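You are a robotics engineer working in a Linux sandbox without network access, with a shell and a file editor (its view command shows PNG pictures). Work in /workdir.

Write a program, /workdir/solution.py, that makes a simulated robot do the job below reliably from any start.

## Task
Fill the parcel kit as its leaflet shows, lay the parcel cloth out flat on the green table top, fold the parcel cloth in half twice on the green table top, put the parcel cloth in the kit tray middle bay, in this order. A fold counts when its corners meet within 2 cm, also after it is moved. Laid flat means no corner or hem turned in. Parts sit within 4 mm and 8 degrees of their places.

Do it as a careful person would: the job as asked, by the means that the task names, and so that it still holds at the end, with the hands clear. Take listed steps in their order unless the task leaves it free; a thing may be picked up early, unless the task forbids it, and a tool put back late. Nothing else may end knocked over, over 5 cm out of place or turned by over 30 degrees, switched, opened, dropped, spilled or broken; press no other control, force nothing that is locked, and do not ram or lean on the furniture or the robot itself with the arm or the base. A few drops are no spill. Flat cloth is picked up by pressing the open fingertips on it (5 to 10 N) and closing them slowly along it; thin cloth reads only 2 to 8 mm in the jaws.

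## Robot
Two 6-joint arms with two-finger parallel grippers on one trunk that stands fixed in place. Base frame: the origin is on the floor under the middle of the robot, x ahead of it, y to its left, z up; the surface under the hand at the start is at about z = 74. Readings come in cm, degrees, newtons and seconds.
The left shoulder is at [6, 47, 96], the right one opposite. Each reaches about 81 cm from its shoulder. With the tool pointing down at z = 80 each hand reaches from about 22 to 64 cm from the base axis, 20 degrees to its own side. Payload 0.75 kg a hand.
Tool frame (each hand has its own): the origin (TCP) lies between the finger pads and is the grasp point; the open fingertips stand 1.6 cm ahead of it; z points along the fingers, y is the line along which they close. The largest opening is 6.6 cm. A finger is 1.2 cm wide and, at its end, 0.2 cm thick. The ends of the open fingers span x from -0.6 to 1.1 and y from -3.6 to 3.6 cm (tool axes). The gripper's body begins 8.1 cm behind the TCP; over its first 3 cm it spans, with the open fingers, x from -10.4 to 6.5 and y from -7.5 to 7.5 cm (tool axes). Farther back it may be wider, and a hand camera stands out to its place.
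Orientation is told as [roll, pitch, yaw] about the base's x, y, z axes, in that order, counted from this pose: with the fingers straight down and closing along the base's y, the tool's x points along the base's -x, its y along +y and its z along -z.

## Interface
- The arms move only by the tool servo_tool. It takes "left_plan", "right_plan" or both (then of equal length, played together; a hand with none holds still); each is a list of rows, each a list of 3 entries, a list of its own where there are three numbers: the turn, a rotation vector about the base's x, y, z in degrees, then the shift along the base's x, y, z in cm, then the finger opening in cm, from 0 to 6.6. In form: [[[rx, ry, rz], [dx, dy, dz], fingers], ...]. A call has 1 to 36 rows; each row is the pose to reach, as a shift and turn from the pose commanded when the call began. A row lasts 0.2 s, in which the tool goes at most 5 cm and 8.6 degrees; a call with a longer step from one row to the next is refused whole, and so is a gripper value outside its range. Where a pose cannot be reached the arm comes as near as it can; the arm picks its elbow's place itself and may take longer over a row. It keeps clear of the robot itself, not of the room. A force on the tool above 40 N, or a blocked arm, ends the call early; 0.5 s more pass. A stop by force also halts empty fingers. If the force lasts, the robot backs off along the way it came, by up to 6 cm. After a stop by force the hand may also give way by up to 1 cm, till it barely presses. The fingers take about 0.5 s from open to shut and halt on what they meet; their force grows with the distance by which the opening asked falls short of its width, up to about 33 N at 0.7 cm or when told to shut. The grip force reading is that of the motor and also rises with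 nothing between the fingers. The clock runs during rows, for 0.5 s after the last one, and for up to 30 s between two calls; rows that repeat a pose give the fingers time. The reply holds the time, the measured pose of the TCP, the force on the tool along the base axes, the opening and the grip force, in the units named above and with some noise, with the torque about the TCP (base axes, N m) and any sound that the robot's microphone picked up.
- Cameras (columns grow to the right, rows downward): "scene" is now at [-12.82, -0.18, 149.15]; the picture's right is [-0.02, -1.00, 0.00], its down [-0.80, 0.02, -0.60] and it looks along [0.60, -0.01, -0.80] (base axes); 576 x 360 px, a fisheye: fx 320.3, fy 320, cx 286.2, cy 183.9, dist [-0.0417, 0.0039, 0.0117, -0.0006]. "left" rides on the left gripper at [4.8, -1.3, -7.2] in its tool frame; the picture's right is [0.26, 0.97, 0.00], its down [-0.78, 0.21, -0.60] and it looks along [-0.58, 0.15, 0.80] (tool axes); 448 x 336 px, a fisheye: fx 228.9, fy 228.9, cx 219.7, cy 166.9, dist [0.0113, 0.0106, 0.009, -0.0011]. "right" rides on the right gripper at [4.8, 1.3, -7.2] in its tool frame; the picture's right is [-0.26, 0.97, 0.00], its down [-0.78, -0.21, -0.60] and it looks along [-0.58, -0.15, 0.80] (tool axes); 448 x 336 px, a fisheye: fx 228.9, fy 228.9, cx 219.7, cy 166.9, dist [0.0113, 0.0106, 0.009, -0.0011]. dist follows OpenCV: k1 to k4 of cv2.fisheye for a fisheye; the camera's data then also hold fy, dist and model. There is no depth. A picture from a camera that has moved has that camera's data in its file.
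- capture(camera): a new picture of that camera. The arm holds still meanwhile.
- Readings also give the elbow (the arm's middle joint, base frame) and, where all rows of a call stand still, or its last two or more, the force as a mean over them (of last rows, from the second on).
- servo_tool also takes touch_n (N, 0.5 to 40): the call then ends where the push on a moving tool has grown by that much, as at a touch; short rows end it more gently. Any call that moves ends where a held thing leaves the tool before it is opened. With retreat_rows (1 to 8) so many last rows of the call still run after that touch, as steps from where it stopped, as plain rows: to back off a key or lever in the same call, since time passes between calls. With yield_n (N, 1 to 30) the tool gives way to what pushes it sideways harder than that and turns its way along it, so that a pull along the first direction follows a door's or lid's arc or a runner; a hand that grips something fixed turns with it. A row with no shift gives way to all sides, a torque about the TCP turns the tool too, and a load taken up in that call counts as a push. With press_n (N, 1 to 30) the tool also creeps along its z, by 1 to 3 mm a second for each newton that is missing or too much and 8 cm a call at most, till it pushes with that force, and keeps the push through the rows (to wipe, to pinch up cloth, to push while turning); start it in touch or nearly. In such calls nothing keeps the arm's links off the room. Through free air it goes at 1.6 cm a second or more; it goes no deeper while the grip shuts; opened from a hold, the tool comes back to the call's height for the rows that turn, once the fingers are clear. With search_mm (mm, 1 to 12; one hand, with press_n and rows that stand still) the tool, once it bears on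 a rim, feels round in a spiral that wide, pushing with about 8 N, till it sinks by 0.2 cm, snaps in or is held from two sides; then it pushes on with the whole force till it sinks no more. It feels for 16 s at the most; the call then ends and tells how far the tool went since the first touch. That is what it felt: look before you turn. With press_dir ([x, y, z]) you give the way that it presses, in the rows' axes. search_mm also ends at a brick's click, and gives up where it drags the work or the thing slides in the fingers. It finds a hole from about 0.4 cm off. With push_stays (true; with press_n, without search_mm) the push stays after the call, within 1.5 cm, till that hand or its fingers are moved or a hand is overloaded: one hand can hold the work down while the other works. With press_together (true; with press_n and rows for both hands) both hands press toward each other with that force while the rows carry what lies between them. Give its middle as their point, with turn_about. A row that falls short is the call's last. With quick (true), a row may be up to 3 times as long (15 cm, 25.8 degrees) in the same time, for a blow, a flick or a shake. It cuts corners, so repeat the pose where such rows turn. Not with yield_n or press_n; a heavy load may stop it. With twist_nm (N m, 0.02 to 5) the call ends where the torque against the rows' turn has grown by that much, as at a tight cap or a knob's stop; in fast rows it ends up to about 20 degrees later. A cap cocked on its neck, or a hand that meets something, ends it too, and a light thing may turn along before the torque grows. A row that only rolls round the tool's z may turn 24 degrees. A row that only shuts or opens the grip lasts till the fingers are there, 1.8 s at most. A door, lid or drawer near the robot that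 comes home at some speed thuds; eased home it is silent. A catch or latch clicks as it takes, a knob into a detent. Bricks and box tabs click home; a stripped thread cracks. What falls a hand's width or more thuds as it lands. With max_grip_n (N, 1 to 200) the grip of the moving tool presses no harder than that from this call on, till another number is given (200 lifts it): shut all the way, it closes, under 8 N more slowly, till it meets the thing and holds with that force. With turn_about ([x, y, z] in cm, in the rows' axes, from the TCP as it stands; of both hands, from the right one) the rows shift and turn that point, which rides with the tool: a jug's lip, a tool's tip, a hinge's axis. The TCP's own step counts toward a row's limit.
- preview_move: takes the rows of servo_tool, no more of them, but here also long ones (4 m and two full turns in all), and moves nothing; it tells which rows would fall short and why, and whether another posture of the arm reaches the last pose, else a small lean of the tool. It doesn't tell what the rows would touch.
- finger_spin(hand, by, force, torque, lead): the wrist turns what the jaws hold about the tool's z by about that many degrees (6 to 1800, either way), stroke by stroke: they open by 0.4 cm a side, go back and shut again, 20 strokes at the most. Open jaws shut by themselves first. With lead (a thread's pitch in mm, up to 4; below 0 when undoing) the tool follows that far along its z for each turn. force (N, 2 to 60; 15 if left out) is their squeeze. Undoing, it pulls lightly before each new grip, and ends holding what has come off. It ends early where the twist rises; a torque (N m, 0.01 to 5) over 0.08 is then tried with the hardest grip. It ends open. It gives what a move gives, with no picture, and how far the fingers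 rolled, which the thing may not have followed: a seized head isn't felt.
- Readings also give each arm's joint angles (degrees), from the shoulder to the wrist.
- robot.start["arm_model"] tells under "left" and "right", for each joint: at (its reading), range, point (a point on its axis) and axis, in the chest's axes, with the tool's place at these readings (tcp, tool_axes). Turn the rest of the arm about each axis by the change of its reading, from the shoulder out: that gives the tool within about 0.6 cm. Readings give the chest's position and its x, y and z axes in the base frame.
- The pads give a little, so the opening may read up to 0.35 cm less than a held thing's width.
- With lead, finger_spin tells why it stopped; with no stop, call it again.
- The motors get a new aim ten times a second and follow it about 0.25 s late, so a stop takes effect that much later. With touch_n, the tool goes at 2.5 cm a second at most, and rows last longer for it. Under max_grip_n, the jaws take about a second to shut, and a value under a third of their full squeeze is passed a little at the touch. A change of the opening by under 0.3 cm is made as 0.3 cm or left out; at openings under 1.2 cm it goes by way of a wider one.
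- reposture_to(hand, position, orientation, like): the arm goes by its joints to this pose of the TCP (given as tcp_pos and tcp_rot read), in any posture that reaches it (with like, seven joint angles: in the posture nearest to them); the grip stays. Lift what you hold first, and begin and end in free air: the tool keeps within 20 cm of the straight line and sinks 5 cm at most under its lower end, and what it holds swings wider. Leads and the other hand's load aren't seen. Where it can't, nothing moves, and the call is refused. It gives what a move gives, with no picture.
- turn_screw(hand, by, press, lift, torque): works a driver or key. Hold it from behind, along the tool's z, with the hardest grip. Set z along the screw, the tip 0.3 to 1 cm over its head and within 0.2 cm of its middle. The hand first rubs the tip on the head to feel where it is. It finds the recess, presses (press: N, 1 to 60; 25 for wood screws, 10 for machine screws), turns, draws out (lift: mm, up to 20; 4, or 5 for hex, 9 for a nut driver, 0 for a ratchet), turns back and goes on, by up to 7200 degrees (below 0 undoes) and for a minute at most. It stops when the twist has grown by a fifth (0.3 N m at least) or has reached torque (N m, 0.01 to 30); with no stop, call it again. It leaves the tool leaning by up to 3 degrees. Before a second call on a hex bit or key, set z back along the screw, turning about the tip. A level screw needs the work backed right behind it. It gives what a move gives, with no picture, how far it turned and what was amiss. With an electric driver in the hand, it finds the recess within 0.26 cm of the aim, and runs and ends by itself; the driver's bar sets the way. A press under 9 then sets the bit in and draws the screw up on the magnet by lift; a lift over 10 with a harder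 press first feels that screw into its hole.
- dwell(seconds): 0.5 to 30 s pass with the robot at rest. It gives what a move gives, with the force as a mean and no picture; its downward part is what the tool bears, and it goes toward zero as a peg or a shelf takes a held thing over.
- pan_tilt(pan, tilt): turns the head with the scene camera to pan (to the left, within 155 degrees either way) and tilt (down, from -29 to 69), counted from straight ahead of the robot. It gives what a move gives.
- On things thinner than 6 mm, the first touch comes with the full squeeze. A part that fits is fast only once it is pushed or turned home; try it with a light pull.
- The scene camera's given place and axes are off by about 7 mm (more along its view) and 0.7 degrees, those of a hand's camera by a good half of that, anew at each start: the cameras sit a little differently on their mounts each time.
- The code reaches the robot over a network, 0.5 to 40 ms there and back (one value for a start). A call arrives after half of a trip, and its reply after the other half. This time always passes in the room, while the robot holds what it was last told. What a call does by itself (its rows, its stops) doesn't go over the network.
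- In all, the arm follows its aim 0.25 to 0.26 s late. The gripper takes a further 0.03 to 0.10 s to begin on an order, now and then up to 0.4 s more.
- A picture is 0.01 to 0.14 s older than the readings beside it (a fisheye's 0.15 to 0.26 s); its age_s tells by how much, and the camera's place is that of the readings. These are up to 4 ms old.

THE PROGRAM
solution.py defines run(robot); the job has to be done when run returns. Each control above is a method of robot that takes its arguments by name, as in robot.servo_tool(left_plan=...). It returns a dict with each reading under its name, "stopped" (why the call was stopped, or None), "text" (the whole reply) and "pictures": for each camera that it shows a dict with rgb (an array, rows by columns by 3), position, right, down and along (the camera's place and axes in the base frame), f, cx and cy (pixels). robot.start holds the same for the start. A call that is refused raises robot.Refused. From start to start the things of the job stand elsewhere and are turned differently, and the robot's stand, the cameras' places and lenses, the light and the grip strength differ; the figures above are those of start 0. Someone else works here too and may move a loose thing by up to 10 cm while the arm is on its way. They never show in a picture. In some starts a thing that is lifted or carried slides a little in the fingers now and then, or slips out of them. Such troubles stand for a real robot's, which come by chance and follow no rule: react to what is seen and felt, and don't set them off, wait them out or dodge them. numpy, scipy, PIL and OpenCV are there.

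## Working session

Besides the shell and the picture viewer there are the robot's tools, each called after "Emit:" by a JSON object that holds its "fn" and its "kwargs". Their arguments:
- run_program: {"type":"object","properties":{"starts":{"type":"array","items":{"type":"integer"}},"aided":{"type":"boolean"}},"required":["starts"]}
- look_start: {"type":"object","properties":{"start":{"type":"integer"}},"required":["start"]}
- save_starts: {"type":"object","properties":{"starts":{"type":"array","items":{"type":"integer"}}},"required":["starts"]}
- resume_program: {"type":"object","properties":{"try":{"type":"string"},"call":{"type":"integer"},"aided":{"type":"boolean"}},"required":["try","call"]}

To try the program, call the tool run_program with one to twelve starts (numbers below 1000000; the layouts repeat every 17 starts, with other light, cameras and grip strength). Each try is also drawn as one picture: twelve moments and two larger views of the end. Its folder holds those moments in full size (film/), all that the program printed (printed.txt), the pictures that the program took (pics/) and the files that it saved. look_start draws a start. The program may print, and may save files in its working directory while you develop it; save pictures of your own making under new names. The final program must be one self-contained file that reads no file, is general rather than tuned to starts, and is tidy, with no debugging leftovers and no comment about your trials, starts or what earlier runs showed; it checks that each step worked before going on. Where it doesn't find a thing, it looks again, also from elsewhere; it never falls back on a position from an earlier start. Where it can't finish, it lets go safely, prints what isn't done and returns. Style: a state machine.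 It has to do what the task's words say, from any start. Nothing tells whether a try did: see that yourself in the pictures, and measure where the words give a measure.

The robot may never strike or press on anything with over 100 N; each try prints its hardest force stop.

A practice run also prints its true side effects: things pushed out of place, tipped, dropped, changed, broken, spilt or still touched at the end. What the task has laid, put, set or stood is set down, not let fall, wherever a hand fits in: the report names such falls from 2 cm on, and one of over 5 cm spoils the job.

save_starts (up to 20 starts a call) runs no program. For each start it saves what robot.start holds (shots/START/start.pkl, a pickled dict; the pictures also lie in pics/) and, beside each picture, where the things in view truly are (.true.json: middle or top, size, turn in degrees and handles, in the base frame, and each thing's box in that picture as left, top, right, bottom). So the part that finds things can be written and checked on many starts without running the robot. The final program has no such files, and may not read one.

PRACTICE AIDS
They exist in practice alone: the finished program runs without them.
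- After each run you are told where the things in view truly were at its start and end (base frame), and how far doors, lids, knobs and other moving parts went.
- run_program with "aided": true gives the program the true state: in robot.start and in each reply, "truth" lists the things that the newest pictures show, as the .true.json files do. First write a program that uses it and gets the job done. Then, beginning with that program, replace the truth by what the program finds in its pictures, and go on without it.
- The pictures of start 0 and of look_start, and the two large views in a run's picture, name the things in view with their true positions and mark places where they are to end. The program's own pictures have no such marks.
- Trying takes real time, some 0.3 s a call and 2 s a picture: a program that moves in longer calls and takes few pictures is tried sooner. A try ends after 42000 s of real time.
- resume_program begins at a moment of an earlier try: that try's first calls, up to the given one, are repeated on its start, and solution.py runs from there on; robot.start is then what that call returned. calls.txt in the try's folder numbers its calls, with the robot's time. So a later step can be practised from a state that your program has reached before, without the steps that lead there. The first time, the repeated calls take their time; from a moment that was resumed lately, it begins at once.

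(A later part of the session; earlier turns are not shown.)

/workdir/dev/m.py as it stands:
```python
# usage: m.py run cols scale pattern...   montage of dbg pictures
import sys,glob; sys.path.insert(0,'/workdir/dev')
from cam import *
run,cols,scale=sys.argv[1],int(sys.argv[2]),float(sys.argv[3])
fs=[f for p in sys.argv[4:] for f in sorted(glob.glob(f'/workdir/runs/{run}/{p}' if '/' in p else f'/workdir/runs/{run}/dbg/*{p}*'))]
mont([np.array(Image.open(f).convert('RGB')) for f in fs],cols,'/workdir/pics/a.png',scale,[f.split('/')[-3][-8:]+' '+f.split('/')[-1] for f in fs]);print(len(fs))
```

```bash
cd /workdir; python3 dev/m.py 021_start79 2 0.7 0169_rec 0171_spot 0173_spot 0205_spot; cat src/e_find.py
```

```text
4
# ---------------------------------------------------------------- finding things

class Finder:
    """Keeps the places of the things up to date."""

    SIGHTS = ((0, 20, 0, 32), (-85, 10, 0, 27), (-45, 35, 22, 30), (0, -12, 0, 26),
              (45, 35, -22, 30), (90, 10, 0, 27), (140, 5, 0, 28))
    LOOKOUTS = ((26, 0), (26, 22), (26, -22), (48, -14), (48, 10), (28, 45), (60, -10), (45, 40), (55, -40), (30, -60))

    def __init__(self, rig):
        self.rig = rig
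        self.tray, self.black, self.pink, self.leaflet = map(Thing, (TRAY, BLACK, PINK, LEAFLET))
        self.parts = [Thing(shape) for shape in (REEL, REEL, BOTTLE, BOTTLE, CANDLE, CANDLE, WAX, WAX, SEAL)]
        self.cloth = Thing(None)
        rig.things = [self.tray, self.black, self.pink, self.leaflet, self.cloth] + self.parts
        self.scene = self.trace = self.hint = None
        self.front = 22.0
        self.low, self.high = np.array([18.5, -80.0]), np.array([75.0, 66.0])

    def loose(self, things):
        return [t for t in things if not t.placed and all(t is not arm.load for arm in self.rig.arms)]

    def lose(self, thing):
        self.trace, thing.T = thing.middle, None

    def overview(self):
        """Looks over the table with the head's camera and notes what has been moved."""
        self.scene = self.rig.picture()
        score, T = LEAFLET.search([self.scene])
        if self.leaflet.T is None or (score > 0.27 and norm(pos(T) - pos(self.leaflet.T)) > 1.5):
            self.leaflet.T = T
        self.find_heap()
        for thing in self.loose([self.tray, self.black, self.pink]):
            self.follow(thing, self.scene)
            if self.tray.T is None:
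                raise Retry("the kit tray is not in sight")
        return self.scene

    def follow(self, slab, scene):
        fit = self.find_slab(slab, scene, 12)
        if fit and (slab.T is None or norm((pos(fit.T) - pos(slab.T))[:2]) > 1.5):
            self.lay(slab, fit.T)

    def find_heap(self):
        chart = Chart((18, -55), (74, 42), 0.5)
        values, seen = chart.draw(self.scene, self.scene.share("cloth", "white", "tinted"), TABLE + 1)
        local = apply(inv(self.leaflet.T), on_table(chart.xy))
        seen &= (local[..., 0] < -1) | (local[..., 1] < -LEAFLET.WIDTH / 2 - 1.5)
        mask = largest(cv2.morphologyEx(np.uint8(seen & (values > 0.4)), cv2.MORPH_OPEN, np.ones((5, 5))), 5)
        if mask.sum() * chart.step ** 2 > 120:
            self.cloth.shape, self.cloth.T = Heap(chart, mask), np.eye(4)

    def find_top(self, views):
        """Notes how far the green top reaches."""
        chart = Chart((17.9, -85), (80, 75), 0.33)
        drawn = [chart.draw(view, view.share("table"), TABLE) for view in views]
        green, seen = sum(values * seen for values, seen in drawn), sum(seen for _, seen in drawn)
        rows, columns = (np.flatnonzero(green.sum(axis) > 0.25 * seen.sum(axis) + 10) for axis in (1, 0))
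        if len(rows) and len(columns):
            first, last = chart.place([(rows[0], columns[0]), (rows[-1], columns[-1])])
            self.front = first[0]
            self.low, self.high = np.maximum(self.low, first - 1.5), np.minimum(self.high, last + 1.5)
        log('front', self.front, self.low, self.high)  # DBG

    # ------------------------------------------------------------ the tray and the blocks

    def lay(self, thing, T):
        """Notes the level place of the tray or a block; what sits in it goes along."""
        top = thing.shape.top + 0.4 * (thing is not self.tray and TRAY.beside(self.tray.T, pos(T)) < 0)
        before, thing.T = thing.T, pose([*pos(T)[:2], top], turn(2, heading(T[:, 0])))
        if thing is self.tray and before is not None:
            for other in self.rig.things:
                if other.placed:
                    other.T = thing.T @ inv(before) @ other.T

    def find_slab(self, thing, view, radius, slack=(0.7, 0.7, 3, 1.5, 1.5, 0.7), reaches=(5, 3, 2, 2), least=None):
        """The best fit near the last known place, or anywhere if there is none."""
        shape, T = thing.shape, thing.T
        if T is None:
            starts = shape.search([view], self.low, self.high, shape.top, np.arange(-90, 90, 4))
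        else:
            turns = np.arange(-3, 4) * min(1.0 * radius, 6) + heading(T[:, 0])
            starts = [T] + shape.search([view], pos(T) - radius, pos(T) + radius, T[2, 3], turns, 2)
        fit = max((Fit([view], shape, start, slack, reaches) for start in starts), key=lambda f: f.count)
        log('slab', shape.name, fit.count, fit.quality, fit.T)  # DBG
        least = least or (0.5 if view.arm else 0.25 if shape is TRAY or T is None else 0.6)
        return fit if fit.quality > least and fit.count > 100 * min(least, 0.5) else None

    def find_block(self, block, view, radius=12):
        """Finds a block again, lying level or resting askew on something; tells whether it did."""
        shape, T = block.shape, block.T
        fits = [self.find_slab(block, view, 1, (0.3, 0.3, 2, 0.5, 0.5, 0.1), least=0.3)]
        if not fits[0] or fits[0].quality < 0.5:
            fits.append(self.find_slab(block, view, radius, (0.3, 0.3, 2, 1.5, 1.5, 0.1), least=0.3))
        fit = max(filter(None, fits), key=lambda f: f.quality, default=None)
        if not fit or fit.quality < 0.5:
            turns = np.arange(-30, 31, 5) + heading(T[:, 0])
            starts = [start @ pose(R=turn(1, tilt)) for z in shape.top + np.array([0.3, 1.6, 3.0])
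                      for start in shape.search([view], pos(T) - radius, pos(T) + radius, z, turns, 1) for tilt in (-7, 0, 7)]
            askew = max((Fit([view], shape, start, (3, 3, 3, 1.5, 1.5, 0.8), (8, 5, 3, 2)) for start in starts),
                        key=lambda f: f.count)
            log('askew', askew.count, askew.quality, askew.T)  # DBG
            if askew.count > 35 and askew.quality > (fit.quality + 0.15 if fit else 0.38):
                fit = askew
        if fit:
            self.lay(block, fit.T)
            if fit.T[2, 2] < np.cos(np.radians(2.5)) or fit.T[2, 3] > block.T[2, 3] + 0.7:
                block.T = fit.T
        return bool(fit)

    def calibrate(self):
        """Looks at the tray and the blocks from many sides, and fits the arms' errors to what is seen."""
        rig, calibration = self.rig, self.rig.calibration
        marks = (self.tray, self.black, self.pink)
        if any(thing.T is None for thing in marks):
            raise Retry("a foam block is not in sight")
        calibration.forget()
        views = [self.scene]

        def note(view):
            for thing in marks:
                if not view.arm or (view.sees(apply(thing.T, thing.shape.lines[:, :3])).mean() > 0.4
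                                    and norm(pos(thing.T) - view.eye) < 70):
                    fit = self.find_slab(thing, view, 4, (4, 4, 4, 1.5, 1.5, 1.5), (10, 7, 4, 3, 2)) if view.arm \
                        else self.find_slab(thing, view, 2)
                    if fit:
                        calibration.add(view, thing.shape, fit)

        def sight(goals):
            goals = {arm: goal for arm, goal in goals.items() if goal is not None}
            rig.go_all(goals)
            for arm in goals:
                views.append(rig.picture(arm))
                note(views[-1])
            calibration.solve()
            for thing in marks:
                thing.T = calibration.marks.get(thing.shape, thing.T)

        note(self.scene)
        for k, (yaw, pitch, roll, distance) in enumerate(self.SIGHTS):
            goals = {}
            for arm in rig.arms:
                near = sorted(marks, key=lambda t: norm(pos(t.T) - arm.shoulder))
                target = pos(near[k % 2 if near[0] is not self.tray else 0].T)
                facing = heading(target - arm.shoulder) + arm.sign * yaw
                goals[arm] = rig.viewpoint(arm, target, distance, facing + np.array([0, -15, 15]),
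                                           (pitch, pitch - 12, pitch + 12), (arm.sign * roll,))
            sight(goals)
        for arm, thing in ((rig.right, min(marks[1:], key=lambda t: t.T[1, 3])), (rig.left, self.tray)):
            rig.park(rig.other(arm))
            for side in (-20, 20):
                facing = heading(pos(thing.T) - arm.shoulder) + side
                poses = (rig.viewpoint(arm, pos(thing.T), distance, facing + np.array([0, -10, 10]), (pitch,))
                         for distance in range(28, 65, 4) for pitch in (-20, -32, -44))
                sight({arm: next((T for T in poses if T is not None), None)})
        log('calibration', calibration.errors[:24].reshape(2, 12), calibration.errors[24:], calibration.misfit.round(1))  # DBG
        log('marks', *[t.T for t in marks])  # DBG
        for arm in rig.arms:
            misfits = [m for m, s in zip(calibration.misfit, calibration.sightings) if s[0].arm is arm]
            if len(misfits) < 6 or np.percentile(misfits, 80) > 8:
                raise Retry(f"the {arm.name} camera's sightings do not agree")
        calibration.forget()
        self.find_top(views)
        return views

    # ------------------------------------------------------------ the small parts

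    def free(self, spots, gap, ignore=()):
        points = on_table(spots, 1.0)
        free = ((spots > self.low) & (spots < self.high)).all(1)
        for thing in self.loose([self.black, self.pink] + self.parts) + [self.leaflet]:
            if thing.T is not None and thing not in ignore:
                free &= thing.distance(points) > gap
        return free

    def vacant(self, outlines, thing):
        """Which of these outlines lie on the table, clear of everything but the thing itself."""
        others = [t for t in self.rig.things if t.T is not None and t is not thing]
        room = np.min([t.distance(on_table(outlines, 1.0)) for t in others] + [TRAY.beside(self.tray.T, outlines)], 0)
        return ((room > 1.5) & (outlines[..., 0] > self.front)).all(-1)

    def candidates(self, thing, views, spots, postures):
        spots = spots[self.free(spots, 0.5, [thing])]
        outside = TRAY.beside(self.tray.T, spots) > 0.3
        middle_bay = (np.abs(apply(inv(self.tray.T), on_table(spots))[:, :2]) < (12, 9)).all(1)
        found = [entry for lying in postures for entry in thing.shape.search(views, spots[outside | middle_bay & lying], lying)]
        return sorted(found, key=lambda entry: -entry[0])

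    def refine(self, thing, views, T):
        """Fits a part that rests on the table or in the tray."""
        shape = thing.shape
        if shape.sides == 4 and T[2, 2] > 0.9 and thing.T is not None and thing.standing:
            T = pose(pos(T), thing.T[:3, :3])
        if TRAY.beside(self.tray.T, apply(T, shape.length / 2 * Z)) < 0:
            T = shifted(T, 0.4 * Z)
        spin = 5 if T[2, 2] < 0.9 or shape.sides == 4 else 0.01
        middle = apply(T, shape.length / 2 * Z)
        depth = unit((middle - views[-1].eye) * (1, 1, 0))
        fits = [Fit(views, shape, shifted(T, by * depth), (0.01, 0.01, spin, 0.3, 0.3, 0.01), (6, 4, 2), pose(middle))
                for by in ((0, -0.7, 0.7) if len(views) == 1 else (0,))]
        thing.T = max(fits, key=lambda fit: fit.count + 3 * (fit is fits[0])).T

    def survey(self, views, postures, least):
        """Seeks the parts whose places are not known; tells whether all are known now."""
        spots = mesh(*(np.arange(a, b, 0.45) for a, b in zip(self.low, self.high)))
        missing = [t for t in self.loose(self.parts) if t.T is None]
        found = []
        for thing in {t.shape: t for t in missing}.values():
            found += [(score, T, thing.shape) for score, T in
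                      self.candidates(thing, views, spots, postures or (thing.shape is WAX,))]
        log('survey', [(s.name, round(float(score), 2), pos(T)[:2].round(1).tolist()) for score, T, s in found])  # DBG
        self.hint = None
        for score, T, shape in sorted(found, key=lambda entry: -entry[0]):
            thing = next((t for t in missing if t.shape is shape and t.T is None), None)
            middle = apply(T, shape.length / 2 * Z)[:2]
            if thing and self.free(middle[None], 0.5 if score > 0.42 else 2.0)[0]:
                if score > least:
                    self.refine(thing, [view for view in views if view.arm] or views, T)
                elif score > 0.25 and self.hint is None:
                    self.hint = middle
        return all(t.T is not None for t in missing)

    def look_around(self, views, postures=None, near=None):
        """Looks from more and more places until every loose part is found."""
        rig = self.rig
        lookouts = ([near[:2]] if near is not None else []) + list(self.LOOKOUTS)
        for k in range(len(lookouts) + 2):
            if self.survey(views, postures, 0.42 if k < 3 else 0.32):
                return True
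            spot = self.hint if self.hint is not None and k in (0, 2) or not lookouts else lookouts.pop(0)
            if spot is None:
                break
            arm = min(rig.arms, key=lambda a: norm(a.shoulder[:2] - spot))
            goal = rig.viewpoint(arm, on_table(spot), 30)
            if goal is not None:
                rig.park(rig.other(arm))
                rig.go(arm, goal)
                views = views[-19:] + [rig.picture(arm)]
        return self.survey(views, (False, True), 0.36)

    def track(self, thing, views, fit=True):
        """Finds a loose part again, near its last place or some way off; tells whether it did."""
        shape, lying = thing.shape, not thing.standing
        here = shape.rate(views, thing.T[None])[0]
        found = self.candidates(thing, views, around(thing.middle, 1.2, 0.2), (lying,)) if fit else []
        if not fit and here > 0.3:
            return True
        if not found or found[0][0] < 0.5:
            wide = self.candidates(thing, views, around(thing.middle, 13, 0.35), (False, True))
            found = [entry for entry in wide if entry[0] > max(0.5, here + 0.3)] or found
        log('track', shape.name, here, [(round(float(s), 2), pos(T)[:2].round(1).tolist(), T[2, 2].round()) for s, T in found])  # DBG
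        if not found or found[0][0] < 0.25:
            return False
        self.refine(thing, views, found[0][1])
        return True

    def refresh(self, view):
        """Follows the loose parts that this view shows not to be at their places any more."""
        for thing in self.loose(self.parts):
            if thing.T is not None:
                value, weight = thing.shape.score(view, pos(thing.T)[None], thing.T[None, :3, 2])
                if weight[0] > 0.6 and value[0] < 0.1:
                    self.track(thing, [view], fit=False)


def largest(mask, closing):
    """The largest patch of a mask, without holes."""
    mask = cv2.morphologyEx(np.uint8(mask), cv2.MORPH_CLOSE, np.ones((closing, closing)))
    outlines = cv2.findContours(mask, cv2.RETR_EXTERNAL, cv2.CHAIN_APPROX_NONE)[0]
    filled = np.zeros_like(mask)
    if outlines:
        cv2.drawContours(filled, [max(outlines, key=cv2.contourArea)], 0, 1, -1)
    return filled > 0
```

View /workdir/pics/a.png

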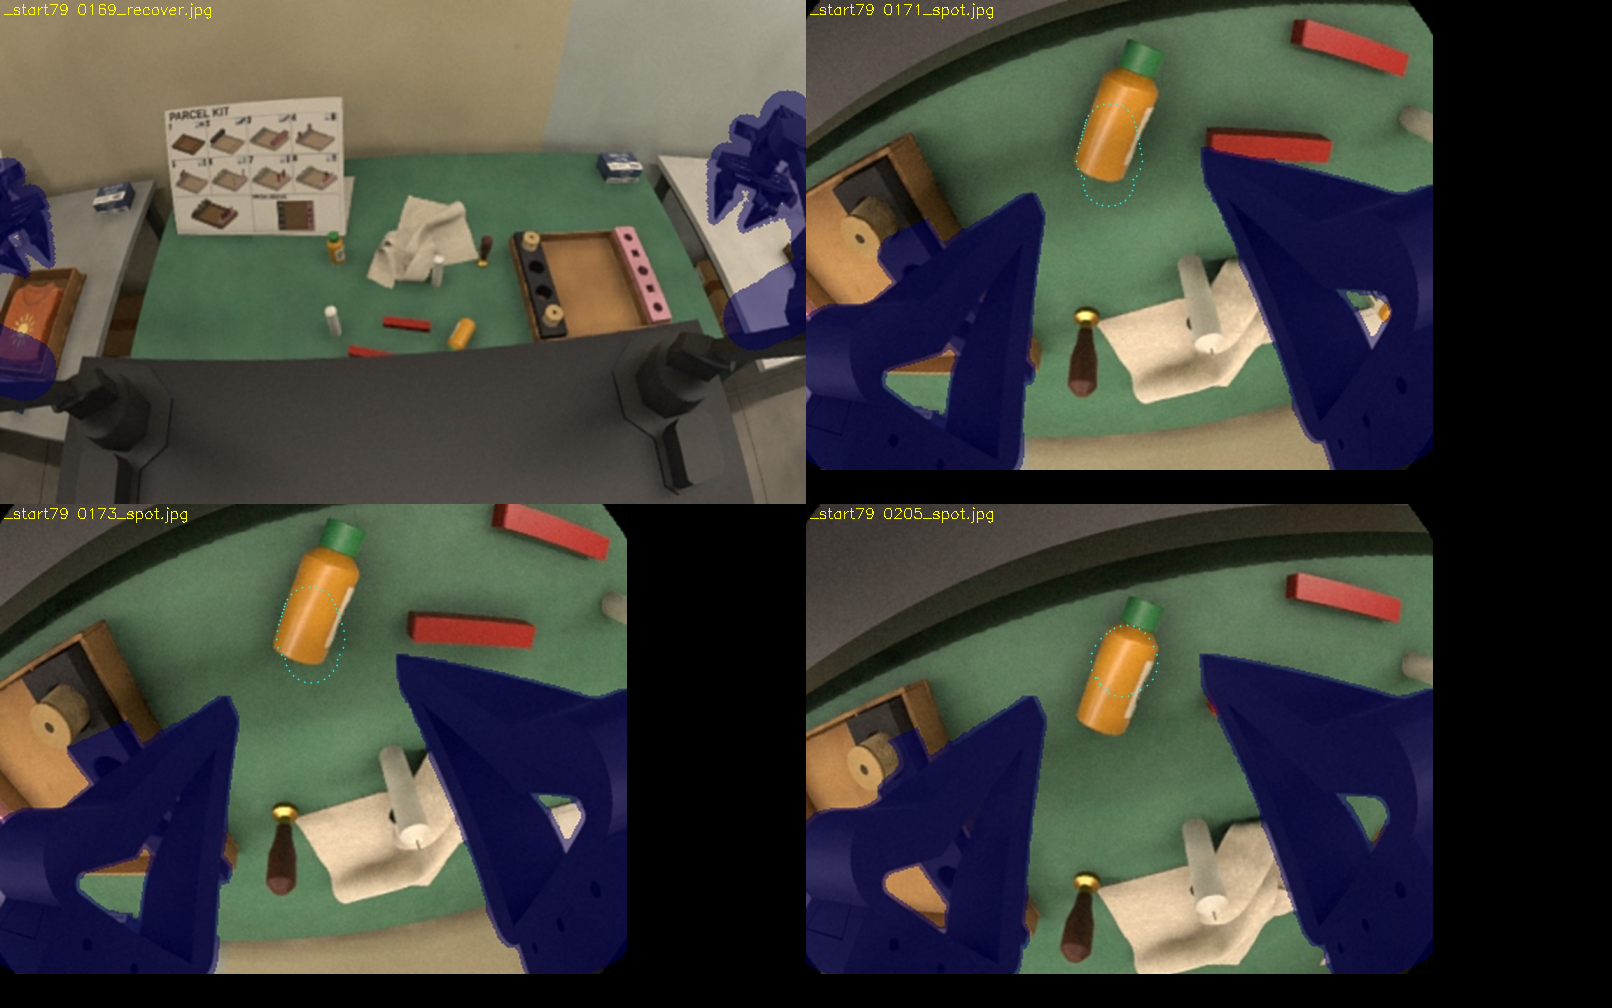

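```bash
cd /workdir; for s in 75 82 80; do echo == $s; grep -E "XP|lifted|offset|RETRY|behind|stow way|FAULT|check" runs/021_start$s/log.txt | sed -n '/XP before/,$p' | cut -c1-420; done
```

```text
== 75
[632 1327] XP before spread 41.5 (3d 41.5) rel ((0.60 20.70 0.80) (-0.40 20.60 0.20) (-0.80 -20.80 0.20) (0.50 -20.50 1.70)) mean [28.26 14.03]
[638 1339] lifted 0 ((left 4.60 0.38) (right 4.60 0.26))
[639 1339] XP taken spread 36.8 (3d 36.8) rel ((-0.00 18.10 0.80) (-0.40 18.50 0.20) (-0.10 -18.30 1.30) (0.60 -18.20 2.20)) mean [28.12 15.45] tool ((l 2 (1.90 -0.20 -0.40)) (l 3 (0.90 -0.00 -1.00))) (0.38 0.26)
[641 1345] offset [27.41  8.76] [ 1.59 -2.  ] 42 0.29
[641 1345] XP aim spread 5.6 (3d 8.2) rel ((-1.10 2.20 0.80) (-1.50 2.50 0.20) (0.80 -2.50 5.50) (1.70 -2.20 6.20)) mean [26.76  4.49] corner [25.41  7.18] tool ((l 0 (4.80 5.60 1.90)) (l 2 (1.90 -0.20 -0.50)) (l 3 (0.80 -0.00 -1.00))) (0.38 0.26)
[645 1353] XP folded spread 1.9 (3d 2.3) rel ((0.50 0.40 0.30) (-0.00 0.50 0.20) (-0.60 -1.20 1.70) (0.20 0.20 1.50)) mean [25.26  6.63]
[655 1373] XP packet spread 1.6 (3d 2.1) rel ((0.30 -0.50 0.30) (-0.20 -0.40 0.10) (-0.00 1.00 1.60) (-0.20 -0.10 0.30)) mean [25.48  9.25]
[655 1373] XP VARIANT across
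[656 1373] stow way 88.03 1.80
[656 1373] stow way -91.97 1.11
[658 1381] offset [25.09  8.97] [-1.4 -0.9] 45 0.89
[658 1381] XP s-before spread 1.6 (3d 2.1) rel ((0.30 -0.50 0.30) (-0.20 -0.40 0.10) (-0.00 1.00 1.60) (-0.20 -0.10 0.30)) mean [25.48  9.25]
[664 1396] lifted 0 ((right 6.60 0.68))
[666 1398] behind 0.00 0.00
[666 1398] XP s-lifted spread 2.1 (3d 2.6) rel ((0.40 -0.60 10.00) (0.80 0.20 9.40) (-1.00 0.90 11.20) (-0.20 -0.50 10.90)) mean [29.19  5.22] tool ((r 0 (-2.10 0.10 -1.00)) (r 1 (-2.20 -0.80 -0.40)) (r 2 (-4.10 -0.30 -2.20)) (r 3 (-2.60 0.40 -2.00))) (6.60 0.68)
[666 1398] true behind False [85.2 84.9 83.4 84. ]
[668 1405] XP s-hanging spread 1.7 (3d 3.3) rel ((-0.60 -0.00 35.70) (0.50 -0.80 34.50) (0.80 0.80 37.40) (-0.70 0.10 36.80)) mean [ 22.94 -44.2 ] tool ((r 0 (-1.70 0.30 -1.00)) (r 1 (-1.50 -1.00 0.30)) (r 2 (-3.40 -0.30 -2.30)) (r 3 (-1.80 0.40 -2.10))) (6.60 0.65)
[670 1412] XP s-landed spread 2.2 (3d 3.6) rel ((-0.70 0.00 3.80) (0.20 -1.10 2.20) (1.00 0.90 5.10) (-0.50 0.20 4.90)) mean [ 40.71 -32.9 ] tool ((r 0 (-1.50 0.10 -1.40)) (r 1 (-1.20 -1.20 0.20)) (r 2 (-3.30 -0.70 -2.70)) (r 3 (-1.80 0.00 -2.50))) (6.60 0.65)
[673 1416] XP s-opened spread 3.2 (3d 4.0) rel ((-0.50 -0.50 2.90) (-1.10 -0.80 1.30) (1.50 1.00 3.60) (0.10 0.30 3.10)) mean [ 41.11 -32.26]
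[678 1428] XP s-patted spread 3.7 (3d 3.7) rel ((-0.40 -0.60 1.00) (-1.50 -0.70 0.60) (1.90 0.70 0.50) (0.10 0.60 0.50)) mean [ 40.93 -32.8 ]
[678 1428] STATE check CHECKPOINT 678 23.52 -32.57 1428.20
[680 1433] check 158 165 3 194
[680 1433] XP stowed spread 3.7 (3d 3.7) rel ((-0.40 -0.60 1.00) (-1.50 -0.70 0.60) (1.90 0.70 0.50) (0.10 0.60 0.50)) mean [ 40.93 -32.8 ]
[680 1433] did check min 129.57
== 82
[457 913] XP before spread 41.3 (3d 41.3) rel ((1.60 20.00 0.50) (-0.50 20.20 0.10) (-1.30 -21.10 0.60) (0.20 -19.10 0.30)) mean [28.92 14.84]
[462 923] lifted 0 ((left 4.60 0.30) (right 4.60 0.27))
[463 923] XP taken spread 36.7 (3d 36.9) rel ((1.20 18.20 0.50) (-0.90 18.40 0.10) (-1.00 -18.30 2.10) (0.80 -18.30 3.10)) mean [29.34 16.2 ] tool ((l 2 (1.80 0.20 -0.70)) (l 3 (-0.30 0.30 -0.80))) (0.30 0.27)
[465 929] offset [27.6   8.75] [ 1.2  -0.76] 43 0.76
[465 929] XP aim spread 5.2 (3d 8.0) rel ((0.90 2.50 0.50) (-1.30 2.20 0.10) (-0.70 -2.40 5.50) (1.10 -2.30 6.20)) mean [28.17  4.84] corner [26.85  7.54] tool ((l 0 (2.10 5.60 3.80)) (l 1 (4.20 5.40 3.40)) (l 2 (1.70 0.30 -0.90)) (l 3 (-0.30 0.20 -0.80))) (0.30 0.26)
[469 936] XP folded spread 2.5 (3d 2.5) rel ((1.20 0.90 0.30) (-1.20 0.30 0.10) (-0.50 -0.80 0.80) (0.60 -0.40 1.50)) mean [27.99  6.39]
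[480 962] XP packet spread 2.6 (3d 2.6) rel ((1.40 0.70 0.30) (-1.10 -0.00 0.10) (-0.40 -0.80 0.60) (0.10 0.10 1.80)) mean [27.76  6.59]
[480 962] XP VARIANT vee
[481 962] stow way -8.64 0.79
[483 966] offset [26.41  7.21] [-0.52  0.29] 43 1.18
[483 966] XP s-before spread 2.6 (3d 2.6) rel ((1.40 0.70 0.30) (-1.10 -0.00 0.10) (-0.40 -0.80 0.60) (0.10 0.10 1.80)) mean [27.76  6.59]
[488 977] lifted 0 ((right 6.60 0.63))
[490 979] behind 0.00 1.00
[490 979] XP s-lifted spread 2.7 (3d 3.2) rel ((1.30 1.00 7.50) (-0.60 -0.70 5.70) (-0.20 -1.20 7.90) (-0.50 0.90 7.40)) mean [34.75 -1.38] tool ((r 0 (-1.40 0.30 0.30)) (r 1 (1.20 0.90 2.10)) (r 2 (1.30 0.20 -0.10)) (r 3 (-0.20 1.70 0.40))) (6.60 0.63)
[490 979] true behind False [81.4 79.7 81.5 81.9]
[492 983] XP s-hanging spread 2.8 (3d 3.3) rel ((1.40 0.80 30.10) (-0.40 -0.50 27.70) (-0.60 -1.20 30.00) (-0.50 1.00 29.70)) mean [ 41.04 -14.72] tool ((r 0 (-1.40 0.20 0.30)) (r 1 (1.20 0.70 2.20)) (r 2 (1.40 0.10 -0.10)) (r 3 (-0.10 1.70 0.30))) (6.60 0.61)
[494 989] XP s-landed spread 2.8 (3d 3.1) rel ((1.60 0.70 1.30) (-1.10 -0.20 0.10) (-0.30 -1.30 1.20) (-0.30 0.90 1.10)) mean [33.76  2.24] tool ((r 0 (-1.40 0.30 0.30)) (r 1 (1.30 1.60 0.90)) (r 2 (1.40 0.10 -0.10)) (r 3 (-0.10 1.70 0.10))) (6.60 0.61)
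[497 993] XP s-opened spread 2.8 (3d 2.8) rel ((1.20 1.20 0.10) (0.30 -1.50 0.10) (-0.70 -0.60 0.30) (-0.70 0.90 0.90)) mean [31.4   4.06]
[502 1006] XP s-patted spread 3.3 (3d 3.5) rel ((0.80 1.40 0.10) (1.20 -1.80 0.10) (-1.30 -0.50 0.10) (-0.60 1.00 1.10)) mean [30.5   4.13]
[506 1011] XP packet spread 3.3 (3d 3.5) rel ((0.80 1.40 0.10) (1.20 -1.80 0.10) (-1.30 -0.50 0.10) (-0.60 1.00 1.10)) mean [30.5   4.13]
[506 1011] XP VARIANT abut
[507 1011] stow way 86.03 3.26
[507 1011] stow way -93.97 1.63
[509 1017] offset [28.77  5.54] [-0.56  0.38] 39 1.33
[509 1017] XP s-before spread 3.3 (3d 3.5) rel ((0.80 1.40 0.10) (1.20 -1.80 0.10) (-1.30 -0.50 0.10) (-0.60 1.00 1.10)) mean [30.5   4.13]
[514 1027] lifted 0 ((right 4.40 0.23))
[524 1046] lifted 1 ((right 4.90 0.27))
[534 1064] lifted 2 ((right 5.40 0.27))
[536 1066] behind 0.25 1.00
[536 1066] XP s-lifted spread 8.3 (3d 13.3) rel ((-1.50 4.50 0.10) (-0.70 0.90 0.10) (0.40 -3.50 10.50) (1.80 -1.90 7.90)) mean [32.34  1.16] tool ((r 2 (2.30 0.00 -2.80)) (r 3 (0.20 0.10 -0.20))) (6.60 0.27)
[536 1066] true behind True [74.1 74.1 81.9 84.5]
[546 1084] XP packet spread 3.9 (3d 4.0) rel ((0.50 1.70 0.10) (1.30 -2.00 0.10) (-2.00 -0.00 1.10) (0.10 0.40 0.10)) mean [30.65  4.23]
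[546 1084] XP VARIANT across
[547 1084] stow way 85.03 1.54
[547 1084] stow way -94.97 1.30
[549 1092] offset [28.46  6.01] [0.23 0.33] 42 1.63
[549 1092] XP s-before spread 3.9 (3d 4.0) rel ((0.50 1.70 0.10) (1.30 -2.00 0.10) (-2.00 -0.00 1.10) (0.10 0.40 0.10)) mean [30.65  4.23]
[555 1105] lifted 0 ((right 6.60 0.55))
[557 1107] behind 0.00 0.31
[557 1107] XP s-lifted spread 2.2 (3d 12.2) rel ((0.10 -0.50 8.60) (-0.20 1.50 0.10) (-0.50 -0.60 12.10) (0.70 -0.50 10.30)) mean [32.63  2.49] tool ((r 0 (3.40 -0.30 0.90)) (r 2 (3.80 -0.60 -2.70)) (r 3 (2.90 0.20 -0.80))) (6.60 0.55)
[557 1107] true behind True [74.1 86.1 82.6 84.3]
[568 1128] XP packet spread 4.6 (3d 4.6) rel ((0.30 0.90 0.20) (2.20 0.40 0.10) (-2.30 -0.40 1.00) (-0.10 -0.90 0.80)) mean [30.3   3.95]
[568 1128] XP VARIANT vee
[569 1128] stow way 92.24 3.03
[569 1128] stow way -87.76 1.66
[571 1134] offset [29.67  6.62] [ 1.04 -1.67] 40 1.46
[571 1134] XP s-before spread 4.6 (3d 4.6) rel ((0.30 0.90 0.20) (2.20 0.40 0.10) (-2.30 -0.40 1.00) (-0.10 -0.90 0.80)) mean [30.3   3.95]
[576 1146] lifted 0 ((right 6.60 0.43))
[578 1147] behind 0.00 1.00
[578 1147] XP s-lifted spread 5.3 (3d 7.8) rel ((0.50 1.10 8.80) (-0.10 2.30 6.50) (-1.30 -2.90 12.20) (0.80 -0.40 9.40)) mean [35.68 -2.35] tool ((r 0 (-0.80 1.40 -1.00)) (r 1 (-1.30 2.60 1.30)) (r 2 (3.30 -0.10 -4.40)) (r 3 (0.00 0.10 -1.60))) (6.60 0.43)
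[578 1147] true behind False [80.5 82.8 83.4 86.2]
[580 1154] XP s-hanging spread 5.9 (3d 8.0) rel ((1.10 -0.90 31.40) (2.40 0.50 28.90) (-3.50 1.20 34.20) (-0.10 -0.80 32.10)) mean [ 24.6  -48.13] tool ((r 0 (-1.20 0.70 -0.60)) (r 1 (-0.90 2.10 2.20)) (r 2 (3.20 -0.20 -4.20)) (r 3 (-0.30 0.10 -1.60))) (6.60 0.38)
[582 1160] XP s-landed spread 6.4 (3d 8.1) rel ((0.60 -0.60 2.70) (2.90 -0.90 1.40) (-3.00 1.90 6.30) (-0.40 -0.50 3.50)) mean [ 41.44 -41.07] tool ((r 0 (-1.20 0.70 -0.80)) (r 1 (-3.10 2.00 0.50)) (r 2 (3.00 0.20 -4.40)) (r 3 (-0.40 0.10 -1.60))) (6.60 0.38)
[585 1165] XP s-opened spread 6.3 (3d 6.3) rel ((0.80 -0.70 1.20) (0.80 -2.90 0.90) (-0.50 3.30 0.50) (-1.00 0.20 1.60)) mean [ 43.61 -39.46]
[590 1177] XP s-patted spread 6.4 (3d 6.4) rel ((1.00 -0.60 0.70) (0.70 -2.90 0.50) (-0.60 3.30 0.50) (-1.10 0.20 1.20)) mean [ 43.83 -39.49]
[590 1177] STATE check CHECKPOINT 590 23.76 -41.64 1177.10
[592 1182] check 149 165 26 194
[592 1182] XP stowed spread 6.4 (3d 6.4) rel ((1.00 -0.60 0.70) (0.70 -2.90 0.50) (-0.60 3.30 0.50) (-1.10 0.20 1.20)) mean [ 43.83 -39.49]
[592 1182] did check min 120.11
== 80
[533 1074] XP before spread 42.3 (3d 42.3) rel ((-1.30 -21.10 0.10) (-0.10 -20.20 0.30) (1.40 21.10 0.30) (-0.00 20.20 1.50)) mean [29.69 14.14]
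[538 1085] lifted 0 ((left 4.60 0.86) (right 4.60 0.24))
[539 1085] XP taken spread 39.4 (3d 39.4) rel ((-0.50 -19.70 1.10) (0.10 -18.80 1.90) (0.90 19.70 0.30) (-0.50 18.80 1.50)) mean [29.95 15.14] tool ((l 0 (1.70 -1.40 -0.10)) (l 1 (0.80 -0.50 -0.50))) (0.86 0.24)
[541 1091] offset [28.27  8.8 ] [-0.45 -0.56] 44 1.06
[541 1091] XP aim spread 8.1 (3d 9.1) rel ((0.50 -4.00 4.50) (0.70 -3.20 5.70) (0.10 4.10 0.30) (-1.20 3.10 1.50)) mean [28.29  4.75] corner [27.73  9.26] tool ((l 0 (1.40 -1.10 0.60)) (l 1 (0.70 -0.40 -0.50)) (l 3 (4.20 6.20 1.90))) (0.86 0.24)
[545 1099] XP folded spread 3.9 (3d 4.3) rel ((0.80 -2.50 2.30) (0.70 1.20 2.10) (-0.30 1.20 0.40) (-1.30 0.10 1.50)) mean [27.62  7.76] tool ((l 0 (4.00 -1.40 6.30)) (l 1 (4.10 2.30 6.00))) (2.46 2.43)
[557 1129] FAULT it measures 17.5 by 20.4 cm
[557 1129] XP packet spread 3.4 (3d 3.6) rel ((1.30 0.90 2.50) (0.40 0.20 1.40) (-0.40 -0.00 0.20) (-1.40 -1.10 1.50)) mean [27.63  9.31]
[557 1129] XP VARIANT abut
[558 1129] stow way 84.34 3.49
[558 1129] stow way -95.66 1.79
[560 1133] offset [26.25  9.83] [-0.63  0.21] 43 1.63
[560 1133] XP s-before spread 3.4 (3d 3.6) rel ((1.30 0.90 2.50) (0.40 0.20 1.40) (-0.40 -0.00 0.20) (-1.40 -1.10 1.50)) mean [27.63  9.31]
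[565 1143] lifted 0 ((right 4.40 0.24))
[577 1164] lifted 1 ((right 4.90 0.43))
[579 1166] behind 1.00 1.00
[579 1166] XP s-lifted spread 10.5 (3d 14.7) rel ((3.90 0.10 11.80) (2.10 -0.70 9.80) (-0.00 -2.90 6.50) (-6.00 3.60 1.50)) mean [30.73  6.03] tool ((r 0 (-2.90 -0.60 -3.70)) (r 1 (-1.10 0.20 -1.70)) (r 2 (2.00 0.40 1.60))) (6.59 0.43)
[579 1166] true behind True [75.5 83.8 80.5 85.8]
[590 1186] XP packet spread 3.6 (3d 5.0) rel ((1.30 0.30 4.10) (1.50 0.70 1.40) (-1.10 -1.70 0.30) (-1.80 0.70 2.30)) mean [25.35 12.03]
[590 1186] XP VARIANT across
[591 1186] stow way 83.26 inf
[591 1186] stow way -96.74 inf
[591 1186] RETRY the right hand cannot take the packet to the tray
[600 1201] XP packet spread 3.6 (3d 5.0) rel ((1.30 0.30 4.10) (1.50 0.70 1.40) (-1.10 -1.70 0.30) (-1.80 0.70 2.30)) mean [25.35 12.03]
[600 1201] XP VARIANT vee
[601 1201] stow way 83.65 3.60
[601 1201] stow way -96.35 4.25
[603 1208] offset [22.56 13.39] [0.05 0.33] 43 0.80
[603 1208] XP s-before spread 3.6 (3d 5.0) rel ((1.30 0.30 4.10) (1.50 0.70 1.40) (-1.10 -1.70 0.30) (-1.80 0.70 2.30)) mean [25.35 12.03]
[609 1220] lifted 0 ((right 6.60 0.46))
[611 1222] behind 0.00 1.00
[611 1222] XP s-lifted spread 2.9 (3d 7.7) rel ((1.20 -0.10 13.00) (1.00 0.70 10.80) (-1.00 -1.40 8.20) (-1.30 0.90 5.80)) mean [30.49  4.76] tool ((r 0 (-0.10 -0.30 -5.30)) (r 1 (-0.60 0.30 -3.10)) (r 2 (2.30 0.70 -0.50)) (r 3 (0.70 2.30 1.90))) (6.59 0.46)
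[611 1222] true behind False [79.8 84.8 82.2 87. ]
[613 1230] XP s-hanging spread 3.9 (3d 7.7) rel ((-0.20 -1.90 34.90) (0.40 -1.10 32.90) (-1.10 1.20 30.60) (0.90 1.90 28.30)) mean [ 25.52 -48.1 ] tool ((r 0 (0.10 -0.30 -5.20)) (r 1 (-0.10 0.50 -3.10)) (r 2 (2.10 0.80 -0.30)) (r 3 (0.80 2.40 2.00))) (6.59 0.46)
[615 1236] XP s-landed spread 3.0 (3d 6.3) rel ((-0.40 -1.10 6.90) (0.20 -1.00 4.80) (-1.20 0.90 2.00) (1.40 1.20 1.40)) mean [ 42.03 -40.71] tool ((r 0 (0.20 -0.20 -5.30)) (r 1 (-0.10 0.40 -3.20)) (r 2 (2.20 0.70 -0.40)) (r 3 (0.60 2.80 0.20))) (6.59 0.46)
[618 1240] XP s-opened spread 3.2 (3d 5.8) rel ((-0.20 -1.50 5.80) (0.70 -0.70 3.30) (-1.30 1.50 0.90) (0.70 0.80 0.90)) mean [ 45.03 -38.76] tool ((r 0 (-0.80 3.20 5.90))) (6.59 2.16)
[623 1253] XP s-patted spread 3.3 (3d 5.2) rel ((-0.10 -1.50 5.20) (0.90 -0.90 3.10) (-1.30 1.50 1.10) (0.60 0.80 0.90)) mean [ 45.18 -38.71] tool ((r 0 (2.90 1.30 3.90)) (r 1 (3.80 1.60 6.00))) (6.59 0.84)
[623 1253] STATE check CHECKPOINT 623 23.77 -41.48 1252.70
[625 1258] check 163 165 30 192
[625 1258] XP stowed spread 3.3 (3d 5.2) rel ((-0.10 -1.50 5.20) (0.90 -0.90 3.10) (-1.30 1.50 1.10) (0.60 0.80 0.90)) mean [ 45.18 -38.71]
[625 1258] did check min 122.60
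```

```bash
cd /workdir; ls runs/021_start75/dbg | awk -F_ '$1>=615' | tr '\n' ' '; python3 dev/m.py 021_start75 3 1.2 0632_v 0639_ 0645_ 0658_ 0668_ 0670_ 0673_ 0678_ 0680_
```

```text
0625_v-left.jpg 0626_v-right.jpg 0627_top.jpg 0627_v-scene.jpg 0631_v-left.jpg 0632_v-right.jpg 0639_taken-left.jpg 0641_v-left.jpg 0645_folded-left.jpg 0653_v-left.jpg 0654_v-right.jpg 0655_top.jpg 0655_v-scene.jpg 0658_v-right.jpg 0666_v-right.jpg 0668_s-hanging-right.jpg 0670_s-landed-right.jpg 0673_s-opened-right.jpg 0678_s-patted-right.jpg 0680_check-right.jpg 9
```

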